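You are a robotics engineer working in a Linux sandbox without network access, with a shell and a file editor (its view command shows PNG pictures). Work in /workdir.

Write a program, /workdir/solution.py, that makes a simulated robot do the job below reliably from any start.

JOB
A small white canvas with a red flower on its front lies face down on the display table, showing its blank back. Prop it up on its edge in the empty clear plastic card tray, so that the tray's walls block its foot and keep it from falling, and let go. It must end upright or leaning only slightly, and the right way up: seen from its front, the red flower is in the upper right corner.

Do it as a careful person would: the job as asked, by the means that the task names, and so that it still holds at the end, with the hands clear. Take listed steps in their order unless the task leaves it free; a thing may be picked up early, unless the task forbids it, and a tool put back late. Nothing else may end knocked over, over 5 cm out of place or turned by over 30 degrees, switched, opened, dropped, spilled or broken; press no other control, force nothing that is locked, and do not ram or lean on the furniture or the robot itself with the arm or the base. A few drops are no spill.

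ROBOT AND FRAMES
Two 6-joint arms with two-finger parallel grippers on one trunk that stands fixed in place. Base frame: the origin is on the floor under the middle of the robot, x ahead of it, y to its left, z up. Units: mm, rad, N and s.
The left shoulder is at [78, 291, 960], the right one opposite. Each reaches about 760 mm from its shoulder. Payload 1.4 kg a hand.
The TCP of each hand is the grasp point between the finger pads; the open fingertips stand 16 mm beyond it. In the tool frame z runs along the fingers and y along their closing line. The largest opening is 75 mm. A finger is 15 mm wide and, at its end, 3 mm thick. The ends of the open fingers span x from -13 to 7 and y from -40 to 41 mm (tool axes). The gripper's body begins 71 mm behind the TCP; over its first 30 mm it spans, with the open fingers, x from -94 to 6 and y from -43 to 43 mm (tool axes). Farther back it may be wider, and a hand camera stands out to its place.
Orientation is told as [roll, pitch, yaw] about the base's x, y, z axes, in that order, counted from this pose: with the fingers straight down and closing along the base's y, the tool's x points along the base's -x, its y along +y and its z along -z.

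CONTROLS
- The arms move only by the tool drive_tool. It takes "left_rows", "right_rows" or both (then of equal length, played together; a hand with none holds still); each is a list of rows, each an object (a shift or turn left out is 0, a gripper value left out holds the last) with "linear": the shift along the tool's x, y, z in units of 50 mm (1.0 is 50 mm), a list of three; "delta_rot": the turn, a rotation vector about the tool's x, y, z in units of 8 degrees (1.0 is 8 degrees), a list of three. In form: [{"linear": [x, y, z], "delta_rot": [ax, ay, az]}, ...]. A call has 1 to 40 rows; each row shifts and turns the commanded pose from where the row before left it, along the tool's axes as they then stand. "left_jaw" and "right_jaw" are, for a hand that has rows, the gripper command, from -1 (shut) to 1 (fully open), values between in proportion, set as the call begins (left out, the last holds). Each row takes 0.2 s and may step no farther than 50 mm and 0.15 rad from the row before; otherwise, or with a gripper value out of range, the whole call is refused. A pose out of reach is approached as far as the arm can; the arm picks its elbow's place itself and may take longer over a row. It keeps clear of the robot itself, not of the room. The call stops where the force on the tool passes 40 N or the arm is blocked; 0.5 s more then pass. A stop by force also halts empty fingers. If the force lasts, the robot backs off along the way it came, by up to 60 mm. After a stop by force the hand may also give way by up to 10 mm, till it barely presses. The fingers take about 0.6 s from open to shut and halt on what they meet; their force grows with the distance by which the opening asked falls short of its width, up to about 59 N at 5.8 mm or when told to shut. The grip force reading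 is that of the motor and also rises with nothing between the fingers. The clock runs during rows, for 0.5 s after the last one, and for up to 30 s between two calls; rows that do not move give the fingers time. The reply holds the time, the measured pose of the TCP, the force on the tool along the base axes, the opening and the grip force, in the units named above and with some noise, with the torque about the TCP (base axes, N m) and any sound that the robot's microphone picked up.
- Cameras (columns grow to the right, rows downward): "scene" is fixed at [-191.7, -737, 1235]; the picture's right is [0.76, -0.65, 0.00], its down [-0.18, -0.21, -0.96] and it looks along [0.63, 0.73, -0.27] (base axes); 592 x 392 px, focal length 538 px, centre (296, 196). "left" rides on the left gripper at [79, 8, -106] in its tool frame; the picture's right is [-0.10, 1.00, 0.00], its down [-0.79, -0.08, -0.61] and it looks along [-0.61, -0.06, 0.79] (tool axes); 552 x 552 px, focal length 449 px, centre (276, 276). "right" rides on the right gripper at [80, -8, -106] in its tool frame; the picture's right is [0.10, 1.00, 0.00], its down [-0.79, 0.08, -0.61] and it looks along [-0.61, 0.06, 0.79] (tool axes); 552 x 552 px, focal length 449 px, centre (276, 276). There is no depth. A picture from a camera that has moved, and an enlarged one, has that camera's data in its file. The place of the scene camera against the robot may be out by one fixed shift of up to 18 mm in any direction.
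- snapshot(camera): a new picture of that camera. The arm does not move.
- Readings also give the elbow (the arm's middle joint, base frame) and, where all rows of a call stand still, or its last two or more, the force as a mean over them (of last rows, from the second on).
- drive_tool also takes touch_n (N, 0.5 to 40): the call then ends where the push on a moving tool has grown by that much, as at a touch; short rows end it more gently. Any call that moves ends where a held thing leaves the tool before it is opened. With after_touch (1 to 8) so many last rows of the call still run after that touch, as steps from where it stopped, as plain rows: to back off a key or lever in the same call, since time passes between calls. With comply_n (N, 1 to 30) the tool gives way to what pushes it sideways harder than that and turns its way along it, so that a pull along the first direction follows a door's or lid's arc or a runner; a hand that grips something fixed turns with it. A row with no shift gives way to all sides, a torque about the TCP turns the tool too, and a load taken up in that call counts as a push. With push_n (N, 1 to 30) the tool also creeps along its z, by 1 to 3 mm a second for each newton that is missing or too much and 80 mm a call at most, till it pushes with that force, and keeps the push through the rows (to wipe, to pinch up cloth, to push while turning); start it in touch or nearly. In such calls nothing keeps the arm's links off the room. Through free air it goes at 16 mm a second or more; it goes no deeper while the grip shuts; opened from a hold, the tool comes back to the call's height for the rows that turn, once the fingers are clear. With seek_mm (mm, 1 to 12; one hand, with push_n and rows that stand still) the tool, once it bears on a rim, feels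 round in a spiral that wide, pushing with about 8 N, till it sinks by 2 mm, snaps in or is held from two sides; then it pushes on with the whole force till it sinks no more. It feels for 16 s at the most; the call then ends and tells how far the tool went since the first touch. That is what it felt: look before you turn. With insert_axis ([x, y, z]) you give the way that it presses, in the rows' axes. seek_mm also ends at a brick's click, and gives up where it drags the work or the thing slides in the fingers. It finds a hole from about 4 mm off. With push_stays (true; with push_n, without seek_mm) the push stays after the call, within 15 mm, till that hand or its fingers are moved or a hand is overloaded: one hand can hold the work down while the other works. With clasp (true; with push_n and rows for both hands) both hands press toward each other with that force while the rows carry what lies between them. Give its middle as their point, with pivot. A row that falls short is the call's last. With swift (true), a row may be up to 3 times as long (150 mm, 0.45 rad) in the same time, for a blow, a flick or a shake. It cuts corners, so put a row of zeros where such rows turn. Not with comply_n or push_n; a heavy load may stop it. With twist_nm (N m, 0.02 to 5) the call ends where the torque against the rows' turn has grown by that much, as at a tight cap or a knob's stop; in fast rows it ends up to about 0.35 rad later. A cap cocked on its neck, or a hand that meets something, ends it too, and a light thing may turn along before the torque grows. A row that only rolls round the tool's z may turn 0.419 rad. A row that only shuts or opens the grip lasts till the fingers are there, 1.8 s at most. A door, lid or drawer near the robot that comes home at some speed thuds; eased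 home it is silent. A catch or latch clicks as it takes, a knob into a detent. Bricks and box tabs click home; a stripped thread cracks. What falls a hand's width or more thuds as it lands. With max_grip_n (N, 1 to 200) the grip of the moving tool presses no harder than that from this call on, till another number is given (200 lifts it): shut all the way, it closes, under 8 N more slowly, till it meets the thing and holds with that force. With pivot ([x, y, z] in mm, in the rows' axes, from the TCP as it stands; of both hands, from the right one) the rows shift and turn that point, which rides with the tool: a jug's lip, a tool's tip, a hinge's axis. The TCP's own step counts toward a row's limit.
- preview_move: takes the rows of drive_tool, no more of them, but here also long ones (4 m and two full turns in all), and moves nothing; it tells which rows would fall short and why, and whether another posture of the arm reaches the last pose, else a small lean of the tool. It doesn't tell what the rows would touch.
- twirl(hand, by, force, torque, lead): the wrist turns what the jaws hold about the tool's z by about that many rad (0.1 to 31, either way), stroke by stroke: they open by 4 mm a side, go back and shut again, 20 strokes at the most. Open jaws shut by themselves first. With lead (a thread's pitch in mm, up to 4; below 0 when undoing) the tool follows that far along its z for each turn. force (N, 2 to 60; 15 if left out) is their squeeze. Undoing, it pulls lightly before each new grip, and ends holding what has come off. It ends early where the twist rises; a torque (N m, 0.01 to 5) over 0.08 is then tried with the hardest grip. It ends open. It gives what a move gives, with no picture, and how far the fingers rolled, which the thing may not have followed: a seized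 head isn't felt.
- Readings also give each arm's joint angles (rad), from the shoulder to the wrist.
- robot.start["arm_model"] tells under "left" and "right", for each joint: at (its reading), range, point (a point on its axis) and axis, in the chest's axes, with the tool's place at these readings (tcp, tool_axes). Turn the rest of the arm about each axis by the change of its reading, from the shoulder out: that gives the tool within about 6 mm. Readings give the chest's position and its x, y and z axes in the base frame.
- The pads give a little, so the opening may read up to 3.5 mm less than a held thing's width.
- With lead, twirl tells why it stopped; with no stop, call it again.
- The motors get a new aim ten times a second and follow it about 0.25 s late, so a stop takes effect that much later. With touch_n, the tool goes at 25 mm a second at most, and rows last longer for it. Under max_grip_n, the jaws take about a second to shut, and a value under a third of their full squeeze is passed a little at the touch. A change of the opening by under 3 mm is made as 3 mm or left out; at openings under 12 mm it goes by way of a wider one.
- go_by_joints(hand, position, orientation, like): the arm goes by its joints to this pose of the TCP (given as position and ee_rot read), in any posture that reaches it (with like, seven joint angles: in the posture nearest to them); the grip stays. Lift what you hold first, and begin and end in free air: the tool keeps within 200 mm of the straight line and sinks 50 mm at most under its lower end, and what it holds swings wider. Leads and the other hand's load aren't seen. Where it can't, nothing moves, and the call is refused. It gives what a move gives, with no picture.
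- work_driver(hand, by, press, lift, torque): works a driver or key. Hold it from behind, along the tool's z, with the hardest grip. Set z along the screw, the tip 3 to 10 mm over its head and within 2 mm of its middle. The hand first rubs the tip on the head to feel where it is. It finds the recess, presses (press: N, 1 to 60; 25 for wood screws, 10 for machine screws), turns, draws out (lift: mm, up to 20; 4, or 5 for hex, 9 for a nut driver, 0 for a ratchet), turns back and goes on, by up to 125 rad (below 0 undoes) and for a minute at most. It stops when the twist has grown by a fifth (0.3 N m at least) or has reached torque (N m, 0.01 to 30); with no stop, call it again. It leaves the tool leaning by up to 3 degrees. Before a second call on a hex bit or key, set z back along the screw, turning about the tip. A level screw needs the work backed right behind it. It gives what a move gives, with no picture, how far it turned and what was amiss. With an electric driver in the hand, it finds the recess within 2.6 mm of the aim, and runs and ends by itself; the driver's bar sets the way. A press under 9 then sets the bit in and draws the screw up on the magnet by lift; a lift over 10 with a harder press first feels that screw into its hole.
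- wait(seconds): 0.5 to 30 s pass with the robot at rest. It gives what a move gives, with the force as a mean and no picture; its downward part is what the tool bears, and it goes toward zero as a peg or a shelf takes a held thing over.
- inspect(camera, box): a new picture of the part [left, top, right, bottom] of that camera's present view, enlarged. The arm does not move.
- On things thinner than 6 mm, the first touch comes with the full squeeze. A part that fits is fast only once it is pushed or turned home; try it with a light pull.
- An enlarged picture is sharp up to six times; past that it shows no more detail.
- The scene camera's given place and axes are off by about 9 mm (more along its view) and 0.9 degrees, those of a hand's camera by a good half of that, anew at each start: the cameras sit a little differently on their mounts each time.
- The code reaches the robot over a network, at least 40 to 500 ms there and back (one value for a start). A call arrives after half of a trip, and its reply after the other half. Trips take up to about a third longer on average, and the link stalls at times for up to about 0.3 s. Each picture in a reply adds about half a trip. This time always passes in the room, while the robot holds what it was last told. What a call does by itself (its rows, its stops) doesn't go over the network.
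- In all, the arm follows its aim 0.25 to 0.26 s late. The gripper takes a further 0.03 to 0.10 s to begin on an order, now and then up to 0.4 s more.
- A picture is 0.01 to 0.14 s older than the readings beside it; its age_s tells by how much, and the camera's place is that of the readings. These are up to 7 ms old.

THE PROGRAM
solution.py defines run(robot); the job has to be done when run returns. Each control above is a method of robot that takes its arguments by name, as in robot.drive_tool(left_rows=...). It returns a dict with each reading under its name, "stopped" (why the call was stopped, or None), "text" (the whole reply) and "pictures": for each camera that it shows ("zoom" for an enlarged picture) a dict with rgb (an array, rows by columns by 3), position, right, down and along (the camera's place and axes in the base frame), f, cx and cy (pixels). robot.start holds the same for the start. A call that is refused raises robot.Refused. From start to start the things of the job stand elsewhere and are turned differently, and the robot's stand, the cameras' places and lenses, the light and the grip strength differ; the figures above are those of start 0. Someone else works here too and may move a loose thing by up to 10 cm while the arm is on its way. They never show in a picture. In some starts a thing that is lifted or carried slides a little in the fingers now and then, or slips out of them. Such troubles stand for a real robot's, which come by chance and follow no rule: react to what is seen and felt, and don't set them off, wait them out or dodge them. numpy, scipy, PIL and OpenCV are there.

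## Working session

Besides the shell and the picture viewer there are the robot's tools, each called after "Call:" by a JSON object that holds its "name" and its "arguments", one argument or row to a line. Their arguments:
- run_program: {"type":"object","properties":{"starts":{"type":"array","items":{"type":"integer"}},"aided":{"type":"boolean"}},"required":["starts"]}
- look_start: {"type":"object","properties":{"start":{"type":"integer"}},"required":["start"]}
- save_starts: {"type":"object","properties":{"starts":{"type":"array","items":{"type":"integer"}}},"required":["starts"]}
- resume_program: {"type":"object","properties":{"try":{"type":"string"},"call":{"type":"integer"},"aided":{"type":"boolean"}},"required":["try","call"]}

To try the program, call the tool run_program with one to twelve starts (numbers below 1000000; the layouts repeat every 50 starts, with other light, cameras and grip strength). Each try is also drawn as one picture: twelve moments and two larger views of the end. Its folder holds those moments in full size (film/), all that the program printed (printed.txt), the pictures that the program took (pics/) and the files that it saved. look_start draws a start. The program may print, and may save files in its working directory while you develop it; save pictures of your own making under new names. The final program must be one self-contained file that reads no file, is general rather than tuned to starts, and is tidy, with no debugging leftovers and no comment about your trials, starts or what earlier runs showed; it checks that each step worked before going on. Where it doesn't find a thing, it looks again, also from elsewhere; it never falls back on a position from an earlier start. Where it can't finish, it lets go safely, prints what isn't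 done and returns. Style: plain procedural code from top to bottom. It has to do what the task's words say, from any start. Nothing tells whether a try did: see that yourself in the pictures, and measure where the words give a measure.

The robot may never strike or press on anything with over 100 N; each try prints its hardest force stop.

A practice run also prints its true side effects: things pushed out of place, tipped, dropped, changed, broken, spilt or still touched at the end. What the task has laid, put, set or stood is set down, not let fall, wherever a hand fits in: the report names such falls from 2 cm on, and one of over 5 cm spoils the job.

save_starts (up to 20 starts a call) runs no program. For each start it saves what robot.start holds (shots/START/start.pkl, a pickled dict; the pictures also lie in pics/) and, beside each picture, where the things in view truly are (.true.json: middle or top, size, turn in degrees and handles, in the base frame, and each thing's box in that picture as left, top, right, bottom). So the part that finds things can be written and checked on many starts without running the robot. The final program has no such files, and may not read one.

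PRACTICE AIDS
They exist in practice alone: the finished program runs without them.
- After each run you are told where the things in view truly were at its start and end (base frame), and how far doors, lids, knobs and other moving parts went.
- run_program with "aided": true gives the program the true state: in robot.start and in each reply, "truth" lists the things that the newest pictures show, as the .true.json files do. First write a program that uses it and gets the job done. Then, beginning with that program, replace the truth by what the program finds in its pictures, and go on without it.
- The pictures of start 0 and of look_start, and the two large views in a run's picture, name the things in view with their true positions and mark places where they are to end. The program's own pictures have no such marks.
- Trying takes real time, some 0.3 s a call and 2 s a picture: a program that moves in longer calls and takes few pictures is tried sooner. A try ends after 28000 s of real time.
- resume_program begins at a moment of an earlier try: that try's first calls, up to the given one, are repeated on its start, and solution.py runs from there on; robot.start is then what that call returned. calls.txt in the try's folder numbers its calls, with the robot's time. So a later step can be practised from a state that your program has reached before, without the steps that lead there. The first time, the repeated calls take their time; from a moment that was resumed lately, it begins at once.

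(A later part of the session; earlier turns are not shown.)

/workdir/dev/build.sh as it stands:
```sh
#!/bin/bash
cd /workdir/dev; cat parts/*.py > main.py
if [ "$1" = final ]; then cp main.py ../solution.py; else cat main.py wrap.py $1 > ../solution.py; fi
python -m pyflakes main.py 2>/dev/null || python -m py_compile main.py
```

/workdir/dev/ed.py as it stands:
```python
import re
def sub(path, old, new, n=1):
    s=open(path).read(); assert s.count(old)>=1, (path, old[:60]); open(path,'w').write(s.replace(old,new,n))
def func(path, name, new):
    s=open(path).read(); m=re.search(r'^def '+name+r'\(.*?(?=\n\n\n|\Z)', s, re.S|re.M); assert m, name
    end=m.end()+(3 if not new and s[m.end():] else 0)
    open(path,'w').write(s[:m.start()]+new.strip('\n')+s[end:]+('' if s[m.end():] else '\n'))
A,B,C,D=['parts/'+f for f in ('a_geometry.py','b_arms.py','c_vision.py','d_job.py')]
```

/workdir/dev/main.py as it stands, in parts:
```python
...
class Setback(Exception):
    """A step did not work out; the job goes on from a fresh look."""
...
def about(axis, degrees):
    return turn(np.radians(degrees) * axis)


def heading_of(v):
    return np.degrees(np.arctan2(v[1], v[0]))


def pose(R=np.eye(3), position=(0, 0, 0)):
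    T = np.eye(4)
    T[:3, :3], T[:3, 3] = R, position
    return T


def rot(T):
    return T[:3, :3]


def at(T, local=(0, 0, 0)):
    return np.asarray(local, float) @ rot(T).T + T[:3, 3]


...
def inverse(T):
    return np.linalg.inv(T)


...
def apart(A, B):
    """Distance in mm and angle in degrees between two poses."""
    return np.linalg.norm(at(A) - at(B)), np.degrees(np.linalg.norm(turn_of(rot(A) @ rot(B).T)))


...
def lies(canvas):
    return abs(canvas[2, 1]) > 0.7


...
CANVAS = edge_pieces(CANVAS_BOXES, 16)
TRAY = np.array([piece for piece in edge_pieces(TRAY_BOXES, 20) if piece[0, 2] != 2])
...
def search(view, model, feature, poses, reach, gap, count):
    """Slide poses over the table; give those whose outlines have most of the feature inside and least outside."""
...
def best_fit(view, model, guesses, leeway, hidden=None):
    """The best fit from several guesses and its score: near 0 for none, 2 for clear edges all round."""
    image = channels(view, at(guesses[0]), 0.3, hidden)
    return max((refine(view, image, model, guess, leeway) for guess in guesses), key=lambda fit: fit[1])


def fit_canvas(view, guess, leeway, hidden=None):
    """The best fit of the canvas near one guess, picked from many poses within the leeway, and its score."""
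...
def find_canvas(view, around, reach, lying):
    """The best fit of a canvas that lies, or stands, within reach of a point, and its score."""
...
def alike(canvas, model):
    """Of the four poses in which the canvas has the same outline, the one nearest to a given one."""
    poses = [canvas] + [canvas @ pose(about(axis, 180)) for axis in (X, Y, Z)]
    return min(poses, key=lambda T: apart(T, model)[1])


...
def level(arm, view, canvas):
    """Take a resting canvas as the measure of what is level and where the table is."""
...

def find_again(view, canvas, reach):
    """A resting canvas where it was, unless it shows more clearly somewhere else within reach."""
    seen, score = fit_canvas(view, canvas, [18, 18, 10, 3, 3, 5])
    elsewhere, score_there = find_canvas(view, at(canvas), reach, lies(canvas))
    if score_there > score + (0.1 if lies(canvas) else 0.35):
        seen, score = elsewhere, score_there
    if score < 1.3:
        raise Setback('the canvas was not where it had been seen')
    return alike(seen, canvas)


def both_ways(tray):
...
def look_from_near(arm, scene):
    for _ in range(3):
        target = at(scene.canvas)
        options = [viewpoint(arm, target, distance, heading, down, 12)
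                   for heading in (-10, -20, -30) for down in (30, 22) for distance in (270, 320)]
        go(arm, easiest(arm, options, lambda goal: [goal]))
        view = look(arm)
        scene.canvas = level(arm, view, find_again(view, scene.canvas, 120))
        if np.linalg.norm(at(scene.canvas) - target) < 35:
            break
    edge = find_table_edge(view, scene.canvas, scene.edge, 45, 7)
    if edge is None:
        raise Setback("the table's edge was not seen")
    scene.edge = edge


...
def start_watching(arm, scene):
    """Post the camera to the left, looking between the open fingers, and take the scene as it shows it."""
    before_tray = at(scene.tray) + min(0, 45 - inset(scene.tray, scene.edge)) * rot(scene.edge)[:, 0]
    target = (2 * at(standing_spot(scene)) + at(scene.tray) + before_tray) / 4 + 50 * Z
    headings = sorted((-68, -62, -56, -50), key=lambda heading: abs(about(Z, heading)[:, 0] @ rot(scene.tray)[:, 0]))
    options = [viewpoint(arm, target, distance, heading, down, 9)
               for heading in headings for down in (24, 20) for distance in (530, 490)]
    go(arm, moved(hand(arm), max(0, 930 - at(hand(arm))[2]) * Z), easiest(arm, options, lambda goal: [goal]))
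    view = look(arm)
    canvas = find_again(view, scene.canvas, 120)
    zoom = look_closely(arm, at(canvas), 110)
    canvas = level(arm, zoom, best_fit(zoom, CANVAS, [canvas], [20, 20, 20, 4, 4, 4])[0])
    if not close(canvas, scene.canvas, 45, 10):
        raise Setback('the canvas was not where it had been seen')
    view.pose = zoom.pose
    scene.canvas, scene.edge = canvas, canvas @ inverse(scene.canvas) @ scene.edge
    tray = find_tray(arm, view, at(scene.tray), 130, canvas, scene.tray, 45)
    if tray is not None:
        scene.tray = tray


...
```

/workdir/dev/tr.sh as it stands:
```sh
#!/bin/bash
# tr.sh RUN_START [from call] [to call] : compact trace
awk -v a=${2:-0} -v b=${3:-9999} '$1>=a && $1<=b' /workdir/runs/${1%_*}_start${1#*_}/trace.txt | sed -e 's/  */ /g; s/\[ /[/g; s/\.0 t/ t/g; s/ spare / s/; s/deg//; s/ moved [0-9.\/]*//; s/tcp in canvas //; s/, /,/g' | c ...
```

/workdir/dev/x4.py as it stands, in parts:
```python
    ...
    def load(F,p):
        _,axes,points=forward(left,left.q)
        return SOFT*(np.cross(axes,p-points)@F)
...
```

View /workdir/runs/051_start289/film.png

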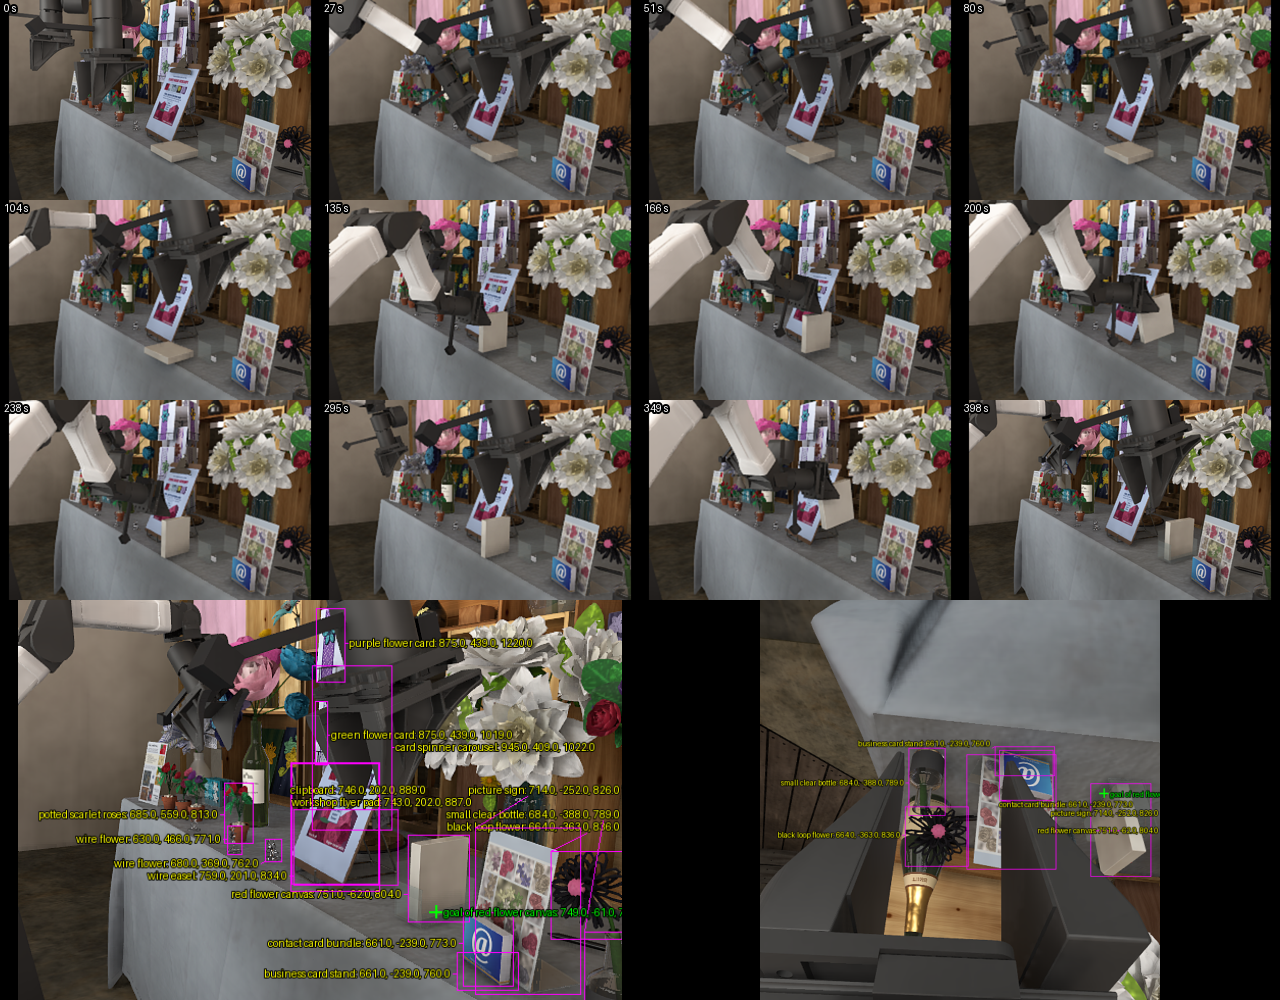

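```bash
cd /workdir/dev; ./tr.sh 051_289 0 45 | grep -v "jaw\|chose" | cut -c1-150
```

```text
 0 0.0 > do_job
 0 0.0 > survey
 1 2.6 go l [380. 350. 1000.] err [0.3 1.9 0.2] 0.3 s28 w75.0 C=[642,31,752] y-180 t90
 2 4.8 go r [472.9 -139.7 1008.9] err [1.2 2.5 -1.8] 0.4 s10 w75.0 C=[642,31,752] y-180 t90
 3 4.8 FIT C [643.6 42.3 758.2 hx-178.7 upy- t2.4] score 1.99 | C=[642,31,752] y-180 t90 T=[751,-60,785] y1 t0
 3 4.8 level [645.6 31.8 752.5 hx-178.7 upy- t0.0] tilt [-2.4 -0.5 0. ] offset [0. 0. 0.2]
 3 4.8 EDGE [602.6 32.7 740.0 hx1.0 upz+ t0.0] inset 43.0
 3 4.8 > find_tray
 3 4.8 FIT T [756.1 -58.9 741.5 hx0.9 upz+ t0.7] score 1.03 | C=[642,31,752] y-180 t90 T=[751,-60,785] y1 t0
 4 4.8 FIT T [755.5 -58.8 741.2 hx1.0 upz+ t0.8] score 1.14 | C=[642,31,752] y-180 t90 T=[751,-60,785] y1 t0
 4 4.8 flower None
 5 14.7 go r [380. -350. 1000.] err [0.8 -0.9 3. ] 0.4 s28 w75.0 C=[642,31,752] y-180 t90
 5 14.7 > draw_over_edge
 5 14.7 > look_from_near
 6 19.3 go l [530.5 59.6 846.4] err [2. -2.7 2.6] 0.3 s23 w75.0 C=[642,31,752] y-180 t90
 7 19.3 FIT C [646.4 26.7 765.5 hx5.5 upy- t3.5] score 1.96 | C=[642,31,752] y-180 t90 T=[751,-60,785] y1 t0
 7 19.3 FIT C [646.3 26.7 765.5 hx-174.6 upy- t3.5] score 1.99 | C=[642,31,752] y-180 t90 T=[751,-60,785] y1 t0
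 7 19.3 level [643.3 31.0 752.5 hx5.5 upy- t0.0] tilt [2.9 2. -0. ] offset [0. 0. -7.6]
 7 19.3 EDGE [600.7 30.2 740.0 hx5.0 upz+ t0.0] inset 42.5
 7 19.3 > pull
 9 29.1 go l [660.6 42.9 826.9] err [0.8 0.4 0.1] 0.1 s16 w0.0 C=[642,31,752] y-180 t90
 10 30.7 go l [710.4 47.3 801.9] err [-3.7 1.2 -6.3] 0.7 s5 w0.0 C=[642,31,752] y-180 t90
 11 31.9 go l [710.4 47.3 801.9] err [-0.6 -0.5 2.1] 0.1 s5 w0.0 C=[642,31,752] y-180 t90
 12 33.7 go l [710.4 47.3 766.9] err [0.6 0.1 0.8] 0.2 s5 w0.0 C=[642,31,752] y-180 t90
 13 36.3 go l [678. 44.5 766.9] err [4.8 0.2 6. ] 1.5 s14 w0.0 C=[625,29,752] y-176 t90
 14 39.0 go l [678. 44.5 826.9] err [0.8 0.2 -4.1] 0.2 s13 w0.0 C=[625,29,752] y-176 t90
 15 40.4 > look_from_near
 16 43.0 go l [505.7 56.9 846.4] err [-1.2 0.9 -0.2] 0.2 s27 w74.5 C=[625,29,752] y-176 t90
 17 43.0 FIT C [626.1 28.3 753.4 hx9.2 upy- t0.5] score 1.99 | C=[625,29,752] y-176 t90 T=[751,-60,785] y1 t0
 17 43.0 FIT C [626.0 28.4 753.5 hx-170.8 upy- t0.5] score 2.00 | C=[625,29,752] y-176 t90 T=[751,-60,785] y1 t0
 17 43.0 level [626.4 29.1 752.5 hx9.2 upy- t0.0] tilt [3.3 1.8 0. ] offset [0. 0. -8.7]
 17 43.0 EDGE [601.0 26.9 740.0 hx5.0 upz+ t0.0] inset 25.6
 17 43.0 > pull
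 19 53.3 go l [643.1 42.6 826.9] err [1.6 -0.8 1.9] 0.3 s17 w0.0 C=[625,29,752] y-176 t90
 20 55.1 go l [692.9 47. 801.9] err [0.2 -0.1 0.2] 0.2 s7 w0.0 C=[625,29,752] y-176 t90
 21 56.9 go l [692.9 47. 766.9] err [-0.6 0.3 0.8] 0.2 s7 w0.0 C=[625,29,752] y-176 t90
 22 58.7 go l [673.5 45.3 766.9] err [4. 0.3 4.1] 1.1 s12 w0.0 C=[618,29,752] y-174 t90
 23 61.3 go l [673.5 45.3 826.9] err [-1. 0.6 -2.8] 0.2 s12 w0.0 C=[618,29,752] y-174 t90
 24 62.9 > look_from_near
 25 65.5 go l [505.8 56.4 846.4] err [-1.9 0.4 -1.1] 0.3 s27 w75.0 C=[618,29,752] y-174 t90
 26 65.5 FIT C [620.1 28.8 752.1 hx10.5 upy- t0.1] score 2.00 | C=[618,29,752] y-174 t90 T=[751,-60,785] y1 t0
 26 65.5 FIT C [620.2 28.8 752.1 hx-169.5 upy- t0.1] score 2.00 | C=[618,29,752] y-174 t90 T=[751,-60,785] y1 t0
 26 65.5 level [620.1 28.9 752.5 hx10.5 upy- t0.0] tilt [3.4 1.8 0. ] offset [0. 0. -8.3]
 26 65.5 EDGE [600.9 27.2 740.0 hx4.5 upz+ t0.0] inset 19.2
 26 65.5 > start_watching
 27 72.4 go l [567.2 310.2 962. ] err [-1.8 1.5 -0.6] 0.5 s5 w75.0 C=[618,29,752] y-174 t90
 28 72.4 FIT C [622.0 48.2 725.9 hx9.2 upy- t3.0] score 1.38 | C=[618,29,752] y-174 t90 T=[751,-60,742] y1 tNone
 28 72.4 FIT C [607.5 67.6 737.2 hx-80.9 upy- t3.4] score 1.71 | C=[618,29,752] y-174 t90 T=[751,-60,742] y1 tNone
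 29 72.4 FIT C [608.9 63.9 734.4 hx98.5 upy- t3.4] score 1.58 | C=[618,29,752] y-174 t90 T=[751,-60,742] y1 tNone
 29 72.4 level [621.5 60.0 752.5 hx98.6 upy- t0.0] tilt [2.4 -1.4 0.1] offset [0. 0. 2.7]
 29 72.4 SETBACK the canvas was not where it had been seen ['do_job','start_watching'] C=[618,29,752] y-174 t90 T=[751,-60,742] y1 tNone
 29 72.4 > let_go
 31 76.2 go r [380. -350. 1000.] err [0.7 -0.5 2.8] 0.4 s28 w75.0 C=[618,29,752] y-174 t90
 31 76.2 > let_go
 33 80.4 go l [380. 350. 1000.] err [1.3 -0.8 4.9] 0.5 s28 w75.0 C=[618,29,752] y-174 t90
 33 80.4 > do_job
 33 80.4 > survey
 34 81.6 go l [380. 350. 1000.] err [1.4 -0.8 4.1] 0.6 s28 w75.0 C=[618,29,752] y-174 t90
 35 84.2 go r [472.9 -139.7 1008.9] err [-0.8 0.1 -0.3] 0.4 s10 w75.0 C=[618,29,752] y-174 t90
 36 84.2 FIT C [617.9 41.1 757.2 hx-173.2 upy- t2.2] score 1.97 | C=[618,29,752] y-174 t90 T=[751,-60,785] y1 t0
 36 84.2 level [620.1 31.3 752.5 hx-173.2 upy- t0.0] tilt [-2.2 -0.5 -0. ] offset [0. 0. 0.8]
 36 84.2 EDGE [601.6 32.8 740.0 hx1.0 upz+ t0.0] inset 18.5
 36 84.2 > find_tray
 36 84.2 FIT T [754.1 -56.1 742.3 hx1.1 upz+ t0.6] score 1.00 | C=[618,29,752] y-174 t90 T=[751,-60,785] y1 t0
 37 84.2 FIT T [755.1 -56.1 741.1 hx1.2 upz+ t0.7] score 1.23 | C=[618,29,752] y-174 t90 T=[751,-60,785] y1 t0
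 37 84.2 flower None
 38 92.8 go r [380. -350. 1000.] err [-0.3 0.9 -0.3] 0.3 s28 w75.0 C=[618,29,752] y-174 t90
 38 92.8 > draw_over_edge
 38 92.8 > look_from_near
 39 97.5 go l [505. 59.2 846.4] err [0.1 -1.9 -2.4] 0.4 s26 w75.0 C=[618,29,752] y-174 t90
 40 97.5 FIT C [623.0 25.6 764.6 hx10.8 upy- t3.6] score 1.96 | C=[618,29,752] y-174 t90 T=[751,-60,785] y1 t0
 40 97.5 FIT C [622.9 25.6 764.6 hx-169.2 upy- t3.6] score 1.98 | C=[618,29,752] y-174 t90 T=[751,-60,785] y1 t0
 40 97.5 level [620.1 30.0 752.5 hx10.7 upy- t0.0] tilt [3. 2. -0.] offset [-0. 0. -6.5]
 40 97.5 EDGE [601.2 29.6 740.0 hx5.0 upz+ t0.0] inset 18.9
 40 97.5 > start_watching
 41 104.3 go l [567.5 312.1 961.9] err [-0.2 2.1 0. ] 0.4 s6 w75.0 C=[618,29,752] y-174 t90
 42 104.3 FIT C [621.1 46.2 725.6 hx9.7 upy- t4.6] score 1.90 | C=[618,29,752] y-174 t90 T=[751,-60,742] y1 tNone
 42 104.3 FIT C [606.6 65.5 739.8 hx-80.8 upy- t3.3] score 1.76 | C=[618,29,752] y-174 t90 T=[751,-60,742] y1 tNone
 43 104.3 FIT C [621.0 46.2 725.6 hx9.8 upy- t4.5] score 2.00 | C=[618,29,752] y-174 t90 T=[751,-60,742] y1 tNone
 43 104.3 level [633.2 33.1 752.5 hx9.7 upy- t0.0] tilt [-0.3 -1.1 0. ] offset [-0. 0. 1.3]
 43 104.3 > find_tray
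 43 104.3 FIT T [749.4 -52.3 738.8 hx-2.7 upz+ t1.7] score 0.26 | C=[618,29,752] y-174 t90 T=[751,-60,742] y1 tNone
 44 104.3 FIT T [750.4 -54.3 738.3 hx-1.7 upz+ t2.0] score 0.51 | C=[618,29,752] y-174 t90 T=[751,-60,742] y1 tNone
 45 104.3 FIT T [745.5 -52.8 738.9 hx-5.3 upz+ t2.6] score 0.42 | C=[618,29,752] y-174 t90 T=[751,-60,742] y1 tNone
 45 104.3 > plan_placing
 45 104.3 > pick_up
 45 104.3 > take_bearings
```

```bash
cd /workdir/dev; ./tr.sh 051_289 46 150 | grep  "FIT T\|SETBACK\|level\|> [a-z_]*$\|EDGE" | cut -c1-170; ./tr.sh 051_289 125 135 | cut -c1-170
```

```text
 55 128.6 > stand_up
 57 135.0 > stand_on_spot
 59 138.2 > set_down
 63 143.2 > shift_grip
 67 151.2 > set_into_tray
 71 155.8 > carry_to_spot
 72 165.7 > stand_on_spot
 75 168.3 > set_down
 79 173.6 > shift_grip
 83 180.7 > set_into_tray
 89 188.0 > bring_over_tray
 89 188.0 > plan_placing
 92 191.9 > find_tray
 92 191.9 FIT T [751.8 -54.4 739.6 hx-2.7 upz+ t1.7] score 0.32 | C=[646,-69,922] y175 t11 T=[751,-60,785] y1 t0
 93 191.9 FIT T [753.4 -56.8 738.9 hx-1.1 upz+ t1.7] score 0.46 | C=[646,-69,922] y175 t11 T=[751,-60,785] y1 t0
 94 191.9 FIT T [753.2 -56.1 739.3 hx-1.2 upz+ t1.7] score 0.54 | C=[646,-69,922] y175 t11 T=[751,-60,785] y1 t0
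 94 191.9 > plan_placing
107 216.2 > bring_over_tray
107 216.2 > plan_placing
110 220.8 > find_tray
110 220.8 FIT T [758.2 -106.2 738.4 hx-69.4 upz+ t1.0] score 0.48 | C=[642,-78,916] y175 t11 T=[751,-60,785] y1 t0
111 220.8 FIT T [762.3 -116.9 740.2 hx110.3 upz+ t0.7] score 0.67 | C=[642,-78,916] y175 t11 T=[751,-60,785] y1 t0
112 220.8 FIT T [753.4 -56.0 739.3 hx-1.4 upz+ t1.7] score 0.46 | C=[642,-78,916] y175 t11 T=[751,-60,785] y1 t0
112 220.8 SETBACK the tray was not where it had been seen ['do_job','place','set_into_tray','bring_over_tray'] C=[642,-78,916] y175 t11 T=[751,-60,785] y1 t0
112 220.8 > let_go
112 220.8 > carry_to_spot
114 232.8 > release
119 245.3 > let_go
121 249.5 > do_job
121 249.5 > survey
124 253.4 level [648.9 40.7 801.0 hx7.0 upz+ t0.0] tilt [-1.9 -0.2 -0. ] offset [0. 0. 0.8]
124 253.4 EDGE [598.9 41.1 740.0 hx0.5 upz+ t0.0] inset 50.0
124 253.4 > find_tray
124 253.4 FIT T [753.2 -52.8 740.0 hx1.3 upz+ t0.4] score 1.06 | C=[649,34,801] y-174 t0 T=[751,-60,785] y1 t0
125 253.4 FIT T [752.3 -53.4 740.1 hx1.3 upz+ t0.4] score 1.26 | C=[649,34,801] y-174 t0 T=[751,-60,785] y1 t0
126 262.0 > start_watching
129 265.2 level [666.9 36.2 801.0 hx9.8 upz+ t0.0] tilt [-4.2 -2. 0. ] offset [0. 0. -26.8]
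129 265.2 > find_tray
129 265.2 FIT T [621.8 67.0 738.5 hx94.9 upz+ t0.6] score 0.36 | C=[649,34,801] y-174 t0 T=[751,-60,742] y1 tNone
130 265.2 FIT T [620.5 67.8 739.1 hx94.6 upz+ t0.3] score 0.28 | C=[649,34,801] y-174 t0 T=[751,-60,742] y1 tNone
131 265.2 FIT T [749.9 -76.9 740.3 hx-175.9 upz+ t0.5] score 0.12 | C=[649,34,801] y-174 t0 T=[751,-60,742] y1 tNone
131 265.2 > plan_placing
131 265.2 > reach_round
131 265.2 > take_bearings
134 274.4 SETBACK the canvas was not where it had been seen ['do_job','reach_round','take_bearings'] C=[649,34,801] y-174 t0 T=[751,-60,785] y1 t0
134 274.4 > let_go
134 274.4 > release
139 289.3 > let_go
141 293.5 > do_job
141 293.5 > survey
144 297.4 level [649.8 39.5 801.0 hx6.9 upz+ t0.0] tilt [-2. -0.1 0. ] offset [-0. 0. 0.4]
144 297.4 EDGE [599.8 39.9 740.0 hx0.5 upz+ t0.0] inset 50.0
144 297.4 > find_tray
144 297.4 FIT T [753.2 -54.3 740.5 hx1.1 upz+ t0.4] score 1.01 | C=[649,34,801] y-174 t0 T=[751,-60,785] y1 t0
145 297.4 FIT T [754.0 -54.3 740.5 hx1.1 upz+ t0.4] score 1.22 | C=[649,34,801] y-174 t0 T=[751,-60,785] y1 t0
146 305.6 > start_watching
149 308.8 level [665.4 49.9 801.0 hx10.6 upz+ t0.0] tilt [0.1 -0.5 -0. ] offset [0. 0. 2.]
149 308.8 > find_tray
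149 308.8 FIT T [862.7 -43.2 742.3 hx-53.3 upz+ t0.3] score 0.48 | C=[649,34,801] y-174 t0 T=[751,-60,742] y1 tNone
150 308.8 FIT T [861.6 -43.2 741.5 hx-53.2 upz+ t0.4] score 0.48 | C=[649,34,801] y-174 t0 T=[751,-60,742] y1 tNone
125 253.4 FIT T [752.3 -53.4 740.1 hx1.3 upz+ t0.4] score 1.26 | C=[649,34,801] y-174 t0 T=[751,-60,785] y1 t0
125 253.4 flower None
126 262.0 go r [380. -350. 1000.] err [1.4 1.2 2.1] 0.7 s28 w74.5 C=[649,34,801] y-174 t0
126 262.0 > start_watching
127 265.2 go l [563.8 316.4 961.4] err [-0. 1.3 -0.1] 0.2 s5 w75.0 C=[649,34,801] y-174 t0
128 265.2 FIT C [662.6 45.5 798.6 hx10.0 upz+ t0.8] score 1.80 | C=[649,34,801] y-174 t0 T=[751,-60,742] y1 tNone
128 265.2 FIT C [633.3 43.0 814.1 hx-65.5 upz+ t4.8] score 0.90 | C=[649,34,801] y-174 t0 T=[751,-60,742] y1 tNone
129 265.2 FIT C [661.8 47.0 803.8 hx9.9 upz+ t4.7] score 1.42 | C=[649,34,801] y-174 t0 T=[751,-60,742] y1 tNone
129 265.2 level [666.9 36.2 801.0 hx9.8 upz+ t0.0] tilt [-4.2 -2. 0. ] offset [0. 0. -26.8]
129 265.2 > find_tray
129 265.2 FIT T [621.8 67.0 738.5 hx94.9 upz+ t0.6] score 0.36 | C=[649,34,801] y-174 t0 T=[751,-60,742] y1 tNone
130 265.2 FIT T [620.5 67.8 739.1 hx94.6 upz+ t0.3] score 0.28 | C=[649,34,801] y-174 t0 T=[751,-60,742] y1 tNone
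131 265.2 FIT T [749.9 -76.9 740.3 hx-175.9 upz+ t0.5] score 0.12 | C=[649,34,801] y-174 t0 T=[751,-60,742] y1 tNone
131 265.2 > plan_placing
131 265.2 chose (0,0,0,3)
131 265.2 > reach_round
131 265.2 > take_bearings
132 274.4 go r [549.4 -38.1 875. ] err [0.2 -0.7 -0.2] 0.5 s24 w74.5 C=[649,34,801] y-174 t0
133 274.4 FIT C [648.2 38.8 807.2 hx7.4 upz+ t1.6] score 1.94 | C=[649,34,801] y-174 t0 T=[751,-60,785] y1 t0
133 274.4 FIT C [647.6 38.4 807.4 hx7.5 upz+ t1.8] score 1.95 | C=[649,34,801] y-174 t0 T=[751,-60,785] y1 t0
134 274.4 FIT C [667.0 34.5 796.0 hx11.0 upz+ t4.9] score 1.83 | C=[649,34,801] y-174 t0 T=[751,-60,785] y1 t0
134 274.4 SETBACK the canvas was not where it had been seen ['do_job','reach_round','take_bearings'] C=[649,34,801] y-174 t0 T=[751,-60,785] y1 t0
134 274.4 > let_go
134 274.4 > release
135 279.2 jaw r 42 -> 41.5 C=[649,34,801] y-174 t0
```

```bash
cd /workdir/dev; cat show.py; python show.py 051_289 28 29 T44 128 129 T93
```

```text
import sys,pickle,glob
from main import *
def overlay(e,L,plain=False):
    kind=e[0]
    view=e[3] if kind=='fit' else e[2]
    im=np.ascontiguousarray(view.rgb).copy()
    if im.mean()<120: im=np.clip(im*(120/im.mean()),0,255).astype(np.uint8)
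    def line(a,b,col):
        a,b=project(view,np.array([a,b])); cv2.line(im,tuple(((a-.5)*16).astype(int)),tuple(((b-.5)*16).astype(int)),col,1,cv2.LINE_AA,4)
    if not plain:
      if kind=='fit':
        m=CANVAS if e[2]=='C' else TRAY
        mid,half,_=seen_pieces(view,m,e[4][0],m is CANVAS)
        for a,b in zip(mid-.4*half,mid+.4*half): line(a,b,(255,0,0))
        if len(e)>7:
          for H,w in e[7]:
            if np.linalg.norm(at(H)-at(view.pose))<200: continue
            for s in (-1,1):
                P=at(H,[[7,s*w/2,-40],[7,s*w/2,16],[-8,s*w/2,16],[-55,s*w/2,-30]])
                for a,b in zip(P,P[1:]): line(a,b,(0,255,255) if s>0 else (255,255,0))
        if len(e)>8 and e[8] is not None: cv2.polylines(im,[cv2.convexHull(project(view,e[8]).astype(np.int32))],True,(0,255,255),1)
      else:
        for y in range(-260,260,20): line(at(e[3][0],[0,y,0]),at(e[3][0],[0,y+8,0]),(255,0,0))
    im=np.ascontiguousarray(im[::-1,::-1])
    cv2.putText(im,f"{e[1]} {e[2] if kind=='fit' else 'E'} {e[4][1] if kind=='fit' else e[3][1]:.2f}",(5,20),0,.6,(255,255,0),2)
    return im
if __name__=='__main__':
    ims=[]
    for a in sys.argv[1:]:
        if a.startswith('-'): continue
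        if '_' in a: L=pickle.load(open(f'/workdir/runs/{a.split("_")[0]}_start{a.split("_")[1]}/log.pkl','rb')); continue
        kind='edge' if a[0]=='e' else 'fit'; n=int(a.strip('eCTp'))
        es=[e for e in L if e[0]==kind and e[1]==n and (a[0] not in 'CT' or e[2]==a[0])]
        ims.append(overlay(es[-1],L,a.endswith('p')))
    k=3 if len(ims)!=4 else 2; k=min(k,len(ims))
    while len(ims)%k: ims.append(ims[0]*0)
    M=np.vstack([np.hstack(ims[i:i+k]) for i in range(0,len(ims),k)])
    if '-s' in sys.argv: M=cv2.resize(M,None,fx=.7,fy=.7,interpolation=cv2.INTER_AREA)
    cv2.imwrite('/tmp/a.png',M[...,::-1])
```

View /tmp/a.png

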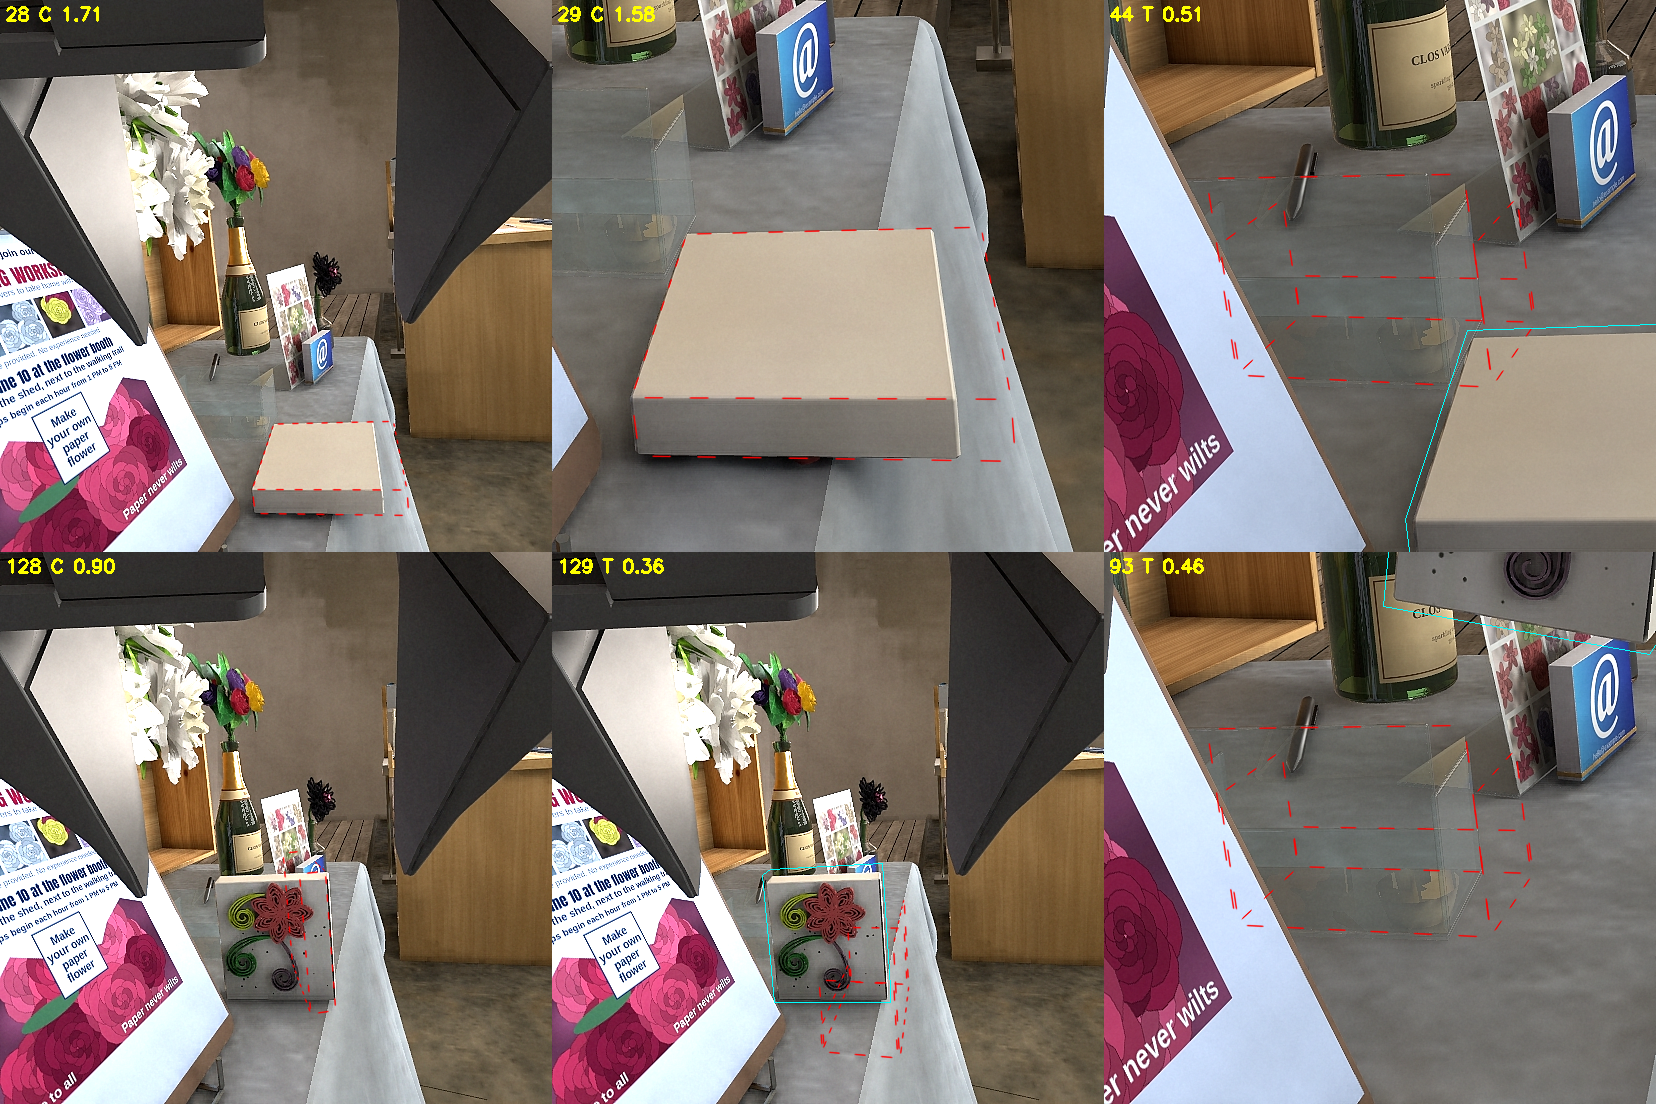

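```bash
cd /workdir/dev; cat > t1.py <<'EOF'
import re,glob,sys
from main import *
np.set_printoptions(precision=1,suppress=True,linewidth=200)
def P(l):
    m=re.search(r'\[(\S+) (\S+) (\S+) hx(\S+) up(..)',l)
    if not m: return None
    return pose(about(Z,float(m[4])),[float(m[1]),float(m[2]),740])
def near180(A,B):
    return min((A,A@pose(about(Z,180))),key=lambda T:apart(T,B)[1])
rows=[]
for f in sorted(sum((glob.glob(f'/workdir/runs/0{r}_start*/trace.txt') for r in (44,45,46,49,50,51)),[])):
    st='s';tray=edge=canvas=None;fits=[];tb=None
    for l in open(f):
        if 'SETBACK' in l: break
        if '> draw_over_edge' in l: st='d';tb=tray
        if '> start_watching' in l: st='w'
        if ' FIT T' in l:
            if st=='s': tray=P(l)
            else: fits.append((float(re.search(r'score (\S+)',l)[1]),P(l)))
        if ' EDGE' in l and P(l) is not None:
            e=P(l)
            if st=='d':
                e=e@pose(position=at(inverse(e)@edge)*Y); tb=e@inverse(edge)@tb
            edge=e
        if ' level' in l:
            c=P(l)
            if st=='w': ch=near180(c,canvas)@inverse(canvas); tb=ch@tb; st='x'
            canvas=c
        if '> release' in l: break
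    if not fits or tb is None: continue
    s,T=max(fits[:4],key=lambda x:x[0])
    def d(G):
        D=inverse(near180(G,T))@T; return np.r_[at(T)[:2]-at(G)[:2],heading_of(rot(D)[:,0])]
    rows.append(np.r_[d(tray),d(tb),s])
    if s<0.8 or np.abs(d(tb)[:2]).max()>12: print(f.split('/')[3],rows[-1][:3],rows[-1][3:6],s)
rows=np.array(rows);g=rows[rows[:,6]>0.8];print(len(rows),len(g));print('mean',g.mean(0));print('sd',g.std(0));print('max',np.abs(g).max(0))
EOF
python t1.py
```

```text
046_start205 [ 1.3 -3.1 -2.4] [-1.3 -4.4 -2. ] 0.79
046_start206 [-1.9 -3.2 -0.6] [  2.8 -10.    0.6] 0.65
046_start216 [ 9.4 10.2  1.1] [ 2.3 -8.6 -0.3] 0.75
049_start200 [-1.  -3.8  0.8] [ 2.8 -5.3  2.2] 0.79
049_start213 [12.2 20.9  5.8] [ 1.  17.1  1.2] 1.02
049_start215 [10.9  6.4  0.3] [ 0.6 16.3  1.1] 1.41
049_start217 [26.7 21.9  5.6] [ 0.8 18.5  1.4] 1.36
049_start219 [-16.  -14.3  -1.3] [-22.8   1.1   5.1] 0.8
050_start226 [16.  13.1  3.4] [ 3.9 12.7  1.3] 1.26
051_start298 [-20.6 -28.4  -6.4] [ -3.1 -20.6   1. ] 0.96
43 37
mean [-0.1  2.7  0.1  1.   1.5  0.8  1.1]
sd [11.6  9.8  3.   2.1  8.   0.8  0.2]
max [28.3 28.4  7.1  6.5 20.6  1.9  1.4]
```

```bash
cd /workdir/dev; cat > /tmp/e.py <<'EOF'
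from ed import *
func(D,'find_again','''def find_again(view, canvas, reach):
    """A resting canvas where it was, unless it shows more clearly somewhere else within reach."""
    leeway, doubt = [18, 18, 10, 3, 3, 5], 0.1 if lies(canvas) else 0.35
    fits = [fit_canvas(view, canvas, leeway), find_canvas(view, at(canvas), reach, lies(canvas))]
    if max(score for _, score in fits) < 1.85:
        fits.append(fit_canvas(view, pose(rot(canvas), at(fits[1][0])), leeway))
    seen, score = max(fits, key=lambda fit: fit[1] + doubt * (fit is fits[0]))
    if score < 1.3:
        raise Setback('the canvas was not where it had been seen')
    return alike(seen, canvas)
''')
sub(D,'''        raise Setback("the table's edge was not seen")
    scene.edge = edge
''','''        raise Setback("the table's edge was not seen")
    take_edge(scene, edge @ pose(position=at(inverse(edge) @ scene.edge) * Y))
''')
sub(D,'''def find_again(view''','''def take_edge(scene, edge):
    """Take the table's edge as another view shows it. The tray keeps its place relative to the edge."""
    scene.tray, scene.edge = edge @ inverse(scene.edge) @ scene.tray, edge


def find_again(view''')
sub(D,'''level(arm, zoom, best_fit(zoom, CANVAS, [canvas], [20, 20, 20, 4, 4, 4])[0])''','''level(arm, zoom, fit_canvas(zoom, canvas, [10, 10, 8, 4, 3, 3])[0])''')
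sub(D,'''    scene.canvas, scene.edge = canvas, canvas @ inverse(scene.canvas) @ scene.edge
''','''    take_edge(scene, canvas @ inverse(scene.canvas) @ scene.edge)
    scene.canvas = canvas
''')
EOF
PYTHONPATH=. python /tmp/e.py; ./build.sh; cat > t2.py <<'EOF'
import glob,pickle,sys,time
from main import *
np.set_printoptions(precision=1,suppress=True,linewidth=200)
rows=[]
for f in sorted(sum((glob.glob(f'/workdir/runs/0{r}_start*/log.pkl') for r in (46,49,50,51)),[])):
    L=pickle.load(open(f,'rb')); F=[e for e in L if e[0]=='fit' and e[2]=='C']
    for i,e in enumerate(F):
        if list(e[9])==[20,20,20,4,4,4]:
            a,b=F[i-2],F[i-1]
            try: c=find_again(a[3],a[5][0],120)
            except Setback: print(f,'none');continue
            T,s=fit_canvas(e[3],c,[10,10,8,4,3,3])
            d=apart(alike(T,e[4][0]),e[4][0]); rows.append((s,e[4][1],*d))
            if abs(s-e[4][1])>0.08 or d[0]>3 or d[1]>1 or s<1.8: print(f.split('/')[3],e[1],'lies' if lies(c) else 'stands',f'{e[4][1]:.2f}->{s:.2f} {d[0]:.1f}mm {d[1]:.1f}deg')
print(len(rows),np.round(np.median(rows,0),2).tolist())
EOF
python t2.py
```

```text
/workdir/runs/046_start211/log.pkl none
/workdir/runs/046_start211/log.pkl none
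/workdir/runs/046_start211/log.pkl none
046_start233 40 lies 2.00->1.58 22.4mm 89.6deg
051_start289 29 lies 1.58->2.00 23.7mm 88.9deg
051_start289 129 stands 1.42->1.89 5.4mm 5.0deg
49 [2.0, 2.0, 0.02, 0.0]
```

```bash
cd /workdir/dev; ./tr.sh 046_233 38 40 | grep FIT | cut -c1-80; ./tr.sh 046_211 | grep -A5 "> start_watching" | grep "FIT" | cut -c1-80;  sed -i 's/for r in (46,49,50,51)/for r in (46,)/; s/a,b=F\[i-2\],F\[i-1\]/a=[x for x in F[i-2:i] if len(x[5])==1][0]/' t2.py; python t2.py
```

```text
 39 92.5 FIT C [641.5 -70.0 703.7 hx-87.6 upy- t3.3] score 1.47 | C=[615,-17,752
 39 92.5 FIT C [627.0 -4.0 735.8 hx2.5 upy- t2.6] score 1.95 | C=[615,-17,752] y
 40 92.5 FIT C [626.7 -3.8 735.7 hx2.6 upy- t2.6] score 2.00 | C=[615,-17,752] y
 40 92.5 FIT T [764.1 -108.0 740.0 hx5.3 upz+ t1.2] score 0.47 | C=[615,-17,752]
 18 48.7 FIT C [576.4 -12.8 740.4 hx3.9 upy- t1.5] score 1.97 | C=[573,-20,752] 
 18 48.7 FIT C [576.3 -12.8 740.5 hx3.9 upy- t1.5] score 1.96 | C=[573,-20,752] 
 19 48.7 FIT C [576.6 -13.3 740.1 hx3.8 upy- t1.4] score 2.00 | C=[573,-20,752] 
 83 190.3 FIT C [630.6 -42.3 772.9 hx-5.0 upz+ t4.5] score 0.92 | C=[602,-5,801]
 83 190.3 FIT C [605.9 -1.9 798.4 hx4.6 upz+ t0.7] score 1.74 | C=[602,-5,801] y
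 84 190.3 FIT C [606.5 -2.2 798.1 hx4.4 upz+ t0.7] score 1.90 | C=[602,-5,801] y
103 239.7 FIT C [623.6 -30.7 781.2 hx-1.6 upz+ t2.8] score 1.12 | C=[602,-5,801]
103 239.7 FIT C [605.5 -2.1 798.2 hx4.4 upz+ t0.7] score 1.71 | C=[602,-5,801] y
104 239.7 FIT C [606.1 -2.3 797.8 hx4.3 upz+ t0.7] score 1.90 | C=[602,-5,801] y
123 288.5 FIT C [651.7 -185.4 765.5 hx-86.7 upz+ t2.6] score 0.67 | C=[602,-5,80
123 288.5 FIT C [605.5 -2.2 798.3 hx4.3 upz+ t0.9] score 1.73 | C=[602,-5,801] y
124 288.5 FIT C [606.3 -2.7 797.8 hx4.3 upz+ t0.7] score 1.91 | C=[602,-5,801] y
13 [2.0, 2.0, 0.02, 0.0]
```

```bash
cd /workdir/dev; cat > t3.py <<'EOF'
import pickle
from main import *
L=pickle.load(open('/workdir/runs/051_start289/log.pkl','rb'))
for e in L:
    if e[0]=='fit' and e[2]=='T' and e[1] in (44,45,93,94,111,112):
        o=[]
        for dx,dy in ((0,0),(3,10),(-3,-10),(0,18)):
            T,s=best_fit(e[3],TRAY,[pose(about(Z,4.7),[771.7+dx,-47+dy,740])],e[9],e[8]); o.append(f'{at(T).round(0)} {heading_of(rot(T)[:,0]):.1f} {s:.2f}')
        print(e[1],f'{e[4][1]:.2f}',*o,sep=' | ')
EOF
python t3.py
```

```text
44 | 0.51 | [773. -49. 740.] 4.0 0.88 | [773. -49. 740.] 4.0 0.88 | [773. -49. 740.] 4.0 0.88 | [773. -49. 740.] 4.0 0.87
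45 | 0.42 | [773. -49. 740.] 3.9 0.89 | [773. -49. 740.] 3.9 0.90 | [773. -49. 740.] 3.9 0.90 | [773. -49. 740.] 3.9 0.89
93 | 0.46 | [774. -51. 741.] 4.0 0.93 | [774. -51. 741.] 4.0 0.93 | [774. -51. 741.] 4.0 0.94 | [774. -51. 741.] 4.0 0.93
94 | 0.54 | [775. -51. 741.] 4.1 0.94 | [775. -51. 741.] 4.0 0.94 | [775. -51. 741.] 4.1 0.94 | [775. -51. 741.] 4.0 0.93
111 | 0.67 | [775. -52. 741.] 4.0 0.91 | [775. -52. 741.] 4.0 0.91 | [775. -52. 741.] 4.0 0.92 | [775. -52. 741.] 4.0 0.90
112 | 0.46 | [775. -51. 741.] 4.0 0.90 | [775. -51. 741.] 4.0 0.90 | [775. -51. 741.] 4.0 0.91 | [775. -51. 741.] 4.0 0.89
```

```bash
cd /workdir/dev; ./tr.sh 051_261 44 76 | grep -v "FIT C" | cut -c1-135; grep chose ../runs/051_start261/trace.txt | tail -4
```

```text
 44 116.5 go r [600.5 -11.5 895.2] err [1.4 0.9 0.7] 0.2 s19 w24.3 C=[599,-10,853] y-178 t0
 45 116.5 held h 53.9 [-6.1 -0.1 40.7] dip 35.3 corr [2.3 0.1 0.8] [8.3 -1. -1.6]
 46 120.1 go r [579.3 -12.4 964.4] err [-0.2 -0.9 1.1] 0.5 s24 w24.3 C=[585,-13,926] y-178 t11
 47 120.1 held h 118.2 [-6.3 -0.1 38.6] dip 35.5 corr [1.9 0.1 1.4] [8.3 -1.4 -1.6]
 47 120.1 > bring_over_tray
 47 120.1 > plan_placing
 47 120.1 chose (0,11,-9,0)
 48 127.2 go r [638.6 -183.4 962.7] err [1.9 -3.2 0.6] 1.3 s5 w24.3 C=[638,-174,926] y-99 t13
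 49 127.2 held h 118.6 [-7.2 -0. 37.1] dip 33.6 corr [2.4 2.3 0.7] [9.9 -1.6 -1.3]
 50 127.2 > find_tray
 50 127.2 FIT T [673.8 -156.3 741.0 hx89.6 upz+ t0.7] score 0.88 | C=[638,-174,926] y-99 t13 T=[661,-154,785] y90 t0
 51 127.2 FIT T [673.3 -154.1 741.1 hx90.4 upz+ t0.4] score 1.21 | C=[638,-174,926] y-99 t13 T=[661,-154,785] y90 t0
 51 127.2 > plan_placing
 51 127.2 chose (0,11,-9,0)
 52 133.6 go r [641.2 -185.9 961.1] err [2.6 -0. -3.4] 0.5 s7 w24.3 C=[641,-171,921] y-97 t16
 53 134.9 go r [641.2 -185.9 961.1] err [1.1 0.2 -1.2] 0.4 s7 w24.3 C=[639,-171,923] y-97 t16
 54 134.9 held h 113 [-6.7 -0.1 38.1] dip 33.4 corr [2.4 2.4 0.8] [10.1 -1.7 -1.3]
 55 138.1 go r [646.2 -186.4 923.2] err [0.4 0.7 -3.1] 0.4 s9 w24.3 C=[643,-172,884] y-97 t16
 56 139.6 go r [649.4 -168.7 919.2] err [2.5 -0.5 6.3] 0.7 s10 w24.3 C=[649,-157,889] y-97 t17
 57 140.9 go r [649.4 -168.7 919.2] err [-0. -0.9 1.4] 0.2 s10 w24.3 C=[646,-157,884] y-97 t16
 58 140.9 held h 73.9 [-4.6 -0.1 37.3] dip 33.2 corr [2.5 2.3 0.3] [11. -1.8 -1.1]
 59 144.7 MOVED picture sign [3. -1. 0.]
 59 144.7 go r [653.4 -167.1 891.9] err [-0.6 -0.1 0.2] 0.4 s10 w24.3 C=[649,-155,856] y-97 t16
 60 144.7 held h 44.4 [-4. -0.1 38.1] dip 33.3 corr [2.5 2.3 0.4] [11.8 -1.9 -1. ]
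 61 147.9 go r [650.9 -183.4 891.7] err [0.5 0.2 -1.2] 0.3 s10 w24.3 C=[645,-168,854] y-97 t16
 62 147.9 held h 41.6 [-5.3 -0.1 39.4] dip 33.4 corr [2.5 2.6 0.5] [11.6 -1.9 -1. ]
 63 152.3 go r [656.6 -163.6 875. ] err [-0.4 -0. -3.2] 0.6 s9 w24.3 C=[651,-159,833] y-100 t11
 64 152.3 held h 31 [-3.6 -0.1 39. ] dip 33.4 corr [2.5 2. -0.3] [12.4 -2. -0.9]
 65 155.2 go r [661.9 -156.7 854.5] err [-2.9 -2. -2.4] 0.5 s7 w24.3 C=[653,-155,813] y-99 t10
 66 155.2 held h 10.4 [-2.9 -0.1 39.8] dip 33.3 corr [2.6 2.1 -0.4] [12.7 -2.1 -0.8]
 66 155.2 > set_down
 67 158.0 MOVED picture sign [3. -1. 0.]
 67 158.0 go r [661.9 -156. 839.9] err [0.7 -1.1 4.6] 0.4 s8 w24.3 C=[656,-153,805] y-99 t11
 68 158.0 held h 1.9 [-2.6 -0.1 40.8] dip 33.3 corr [2.6 2.4 -0.3] [13. -2.1 -0.7]
 68 158.0 > release
 69 160.4 MOVED picture sign [4. 0. 0.]
 69 160.4 jaw r 42 -> 41.4 C=[662,-154,805] y-99 t5
 70 163.9 go r [642.2 -205. 915.3] err [-1.8 0.1 -6.6] 1.1 s7 w41.4 C=[654,-152,805] y-99 t12
 71 165.8 go r [572.2 -205. 950.3] err [-2. 0.5 -3.3] 0.7 s19 w41.4 C=[654,-152,805] y-99 t12
 72 169.8 go r [380. -350. 1000.] err [-1.6 3.7 -0.7] 0.4 s28 w41.4 C=[654,-152,805] y-99 t12
 72 169.8 > check_result
 73 169.8 flower [667.6 -153.1 805.5 hx81.6 upz+ t12.6]
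 74 169.8 > find_tray
 74 169.8 FIT T [701.6 -138.9 739.9 hx129.7 upz+ t0.8] score 0.64 | C=[654,-152,805] y-99 t12 T=[659,-155,785] y86 t0
 75 169.8 FIT T [707.4 -145.2 739.9 hx130.3 upz+ t0.8] score 0.77 | C=[654,-152,805] y-99 t12 T=[659,-155,785] y86 t0
 76 169.8 FIT T [671.2 -155.2 741.1 hx-95.0 upz+ t0.8] score 0.69 | C=[654,-152,805] y-99 t12 T=[659,-155,785] y86 t0
 76 169.8 end cpu 50.89902537 C=[654,-152,805] y-99 t12 T=[659,-155,785] y86 t0
 21  53.1    chose (0, 14, -9, 6)
 21  53.1    chose 10
 47 120.1      chose (0, 11, -9, 0)
 51 127.2      chose (0, 11, -9, 0)
```

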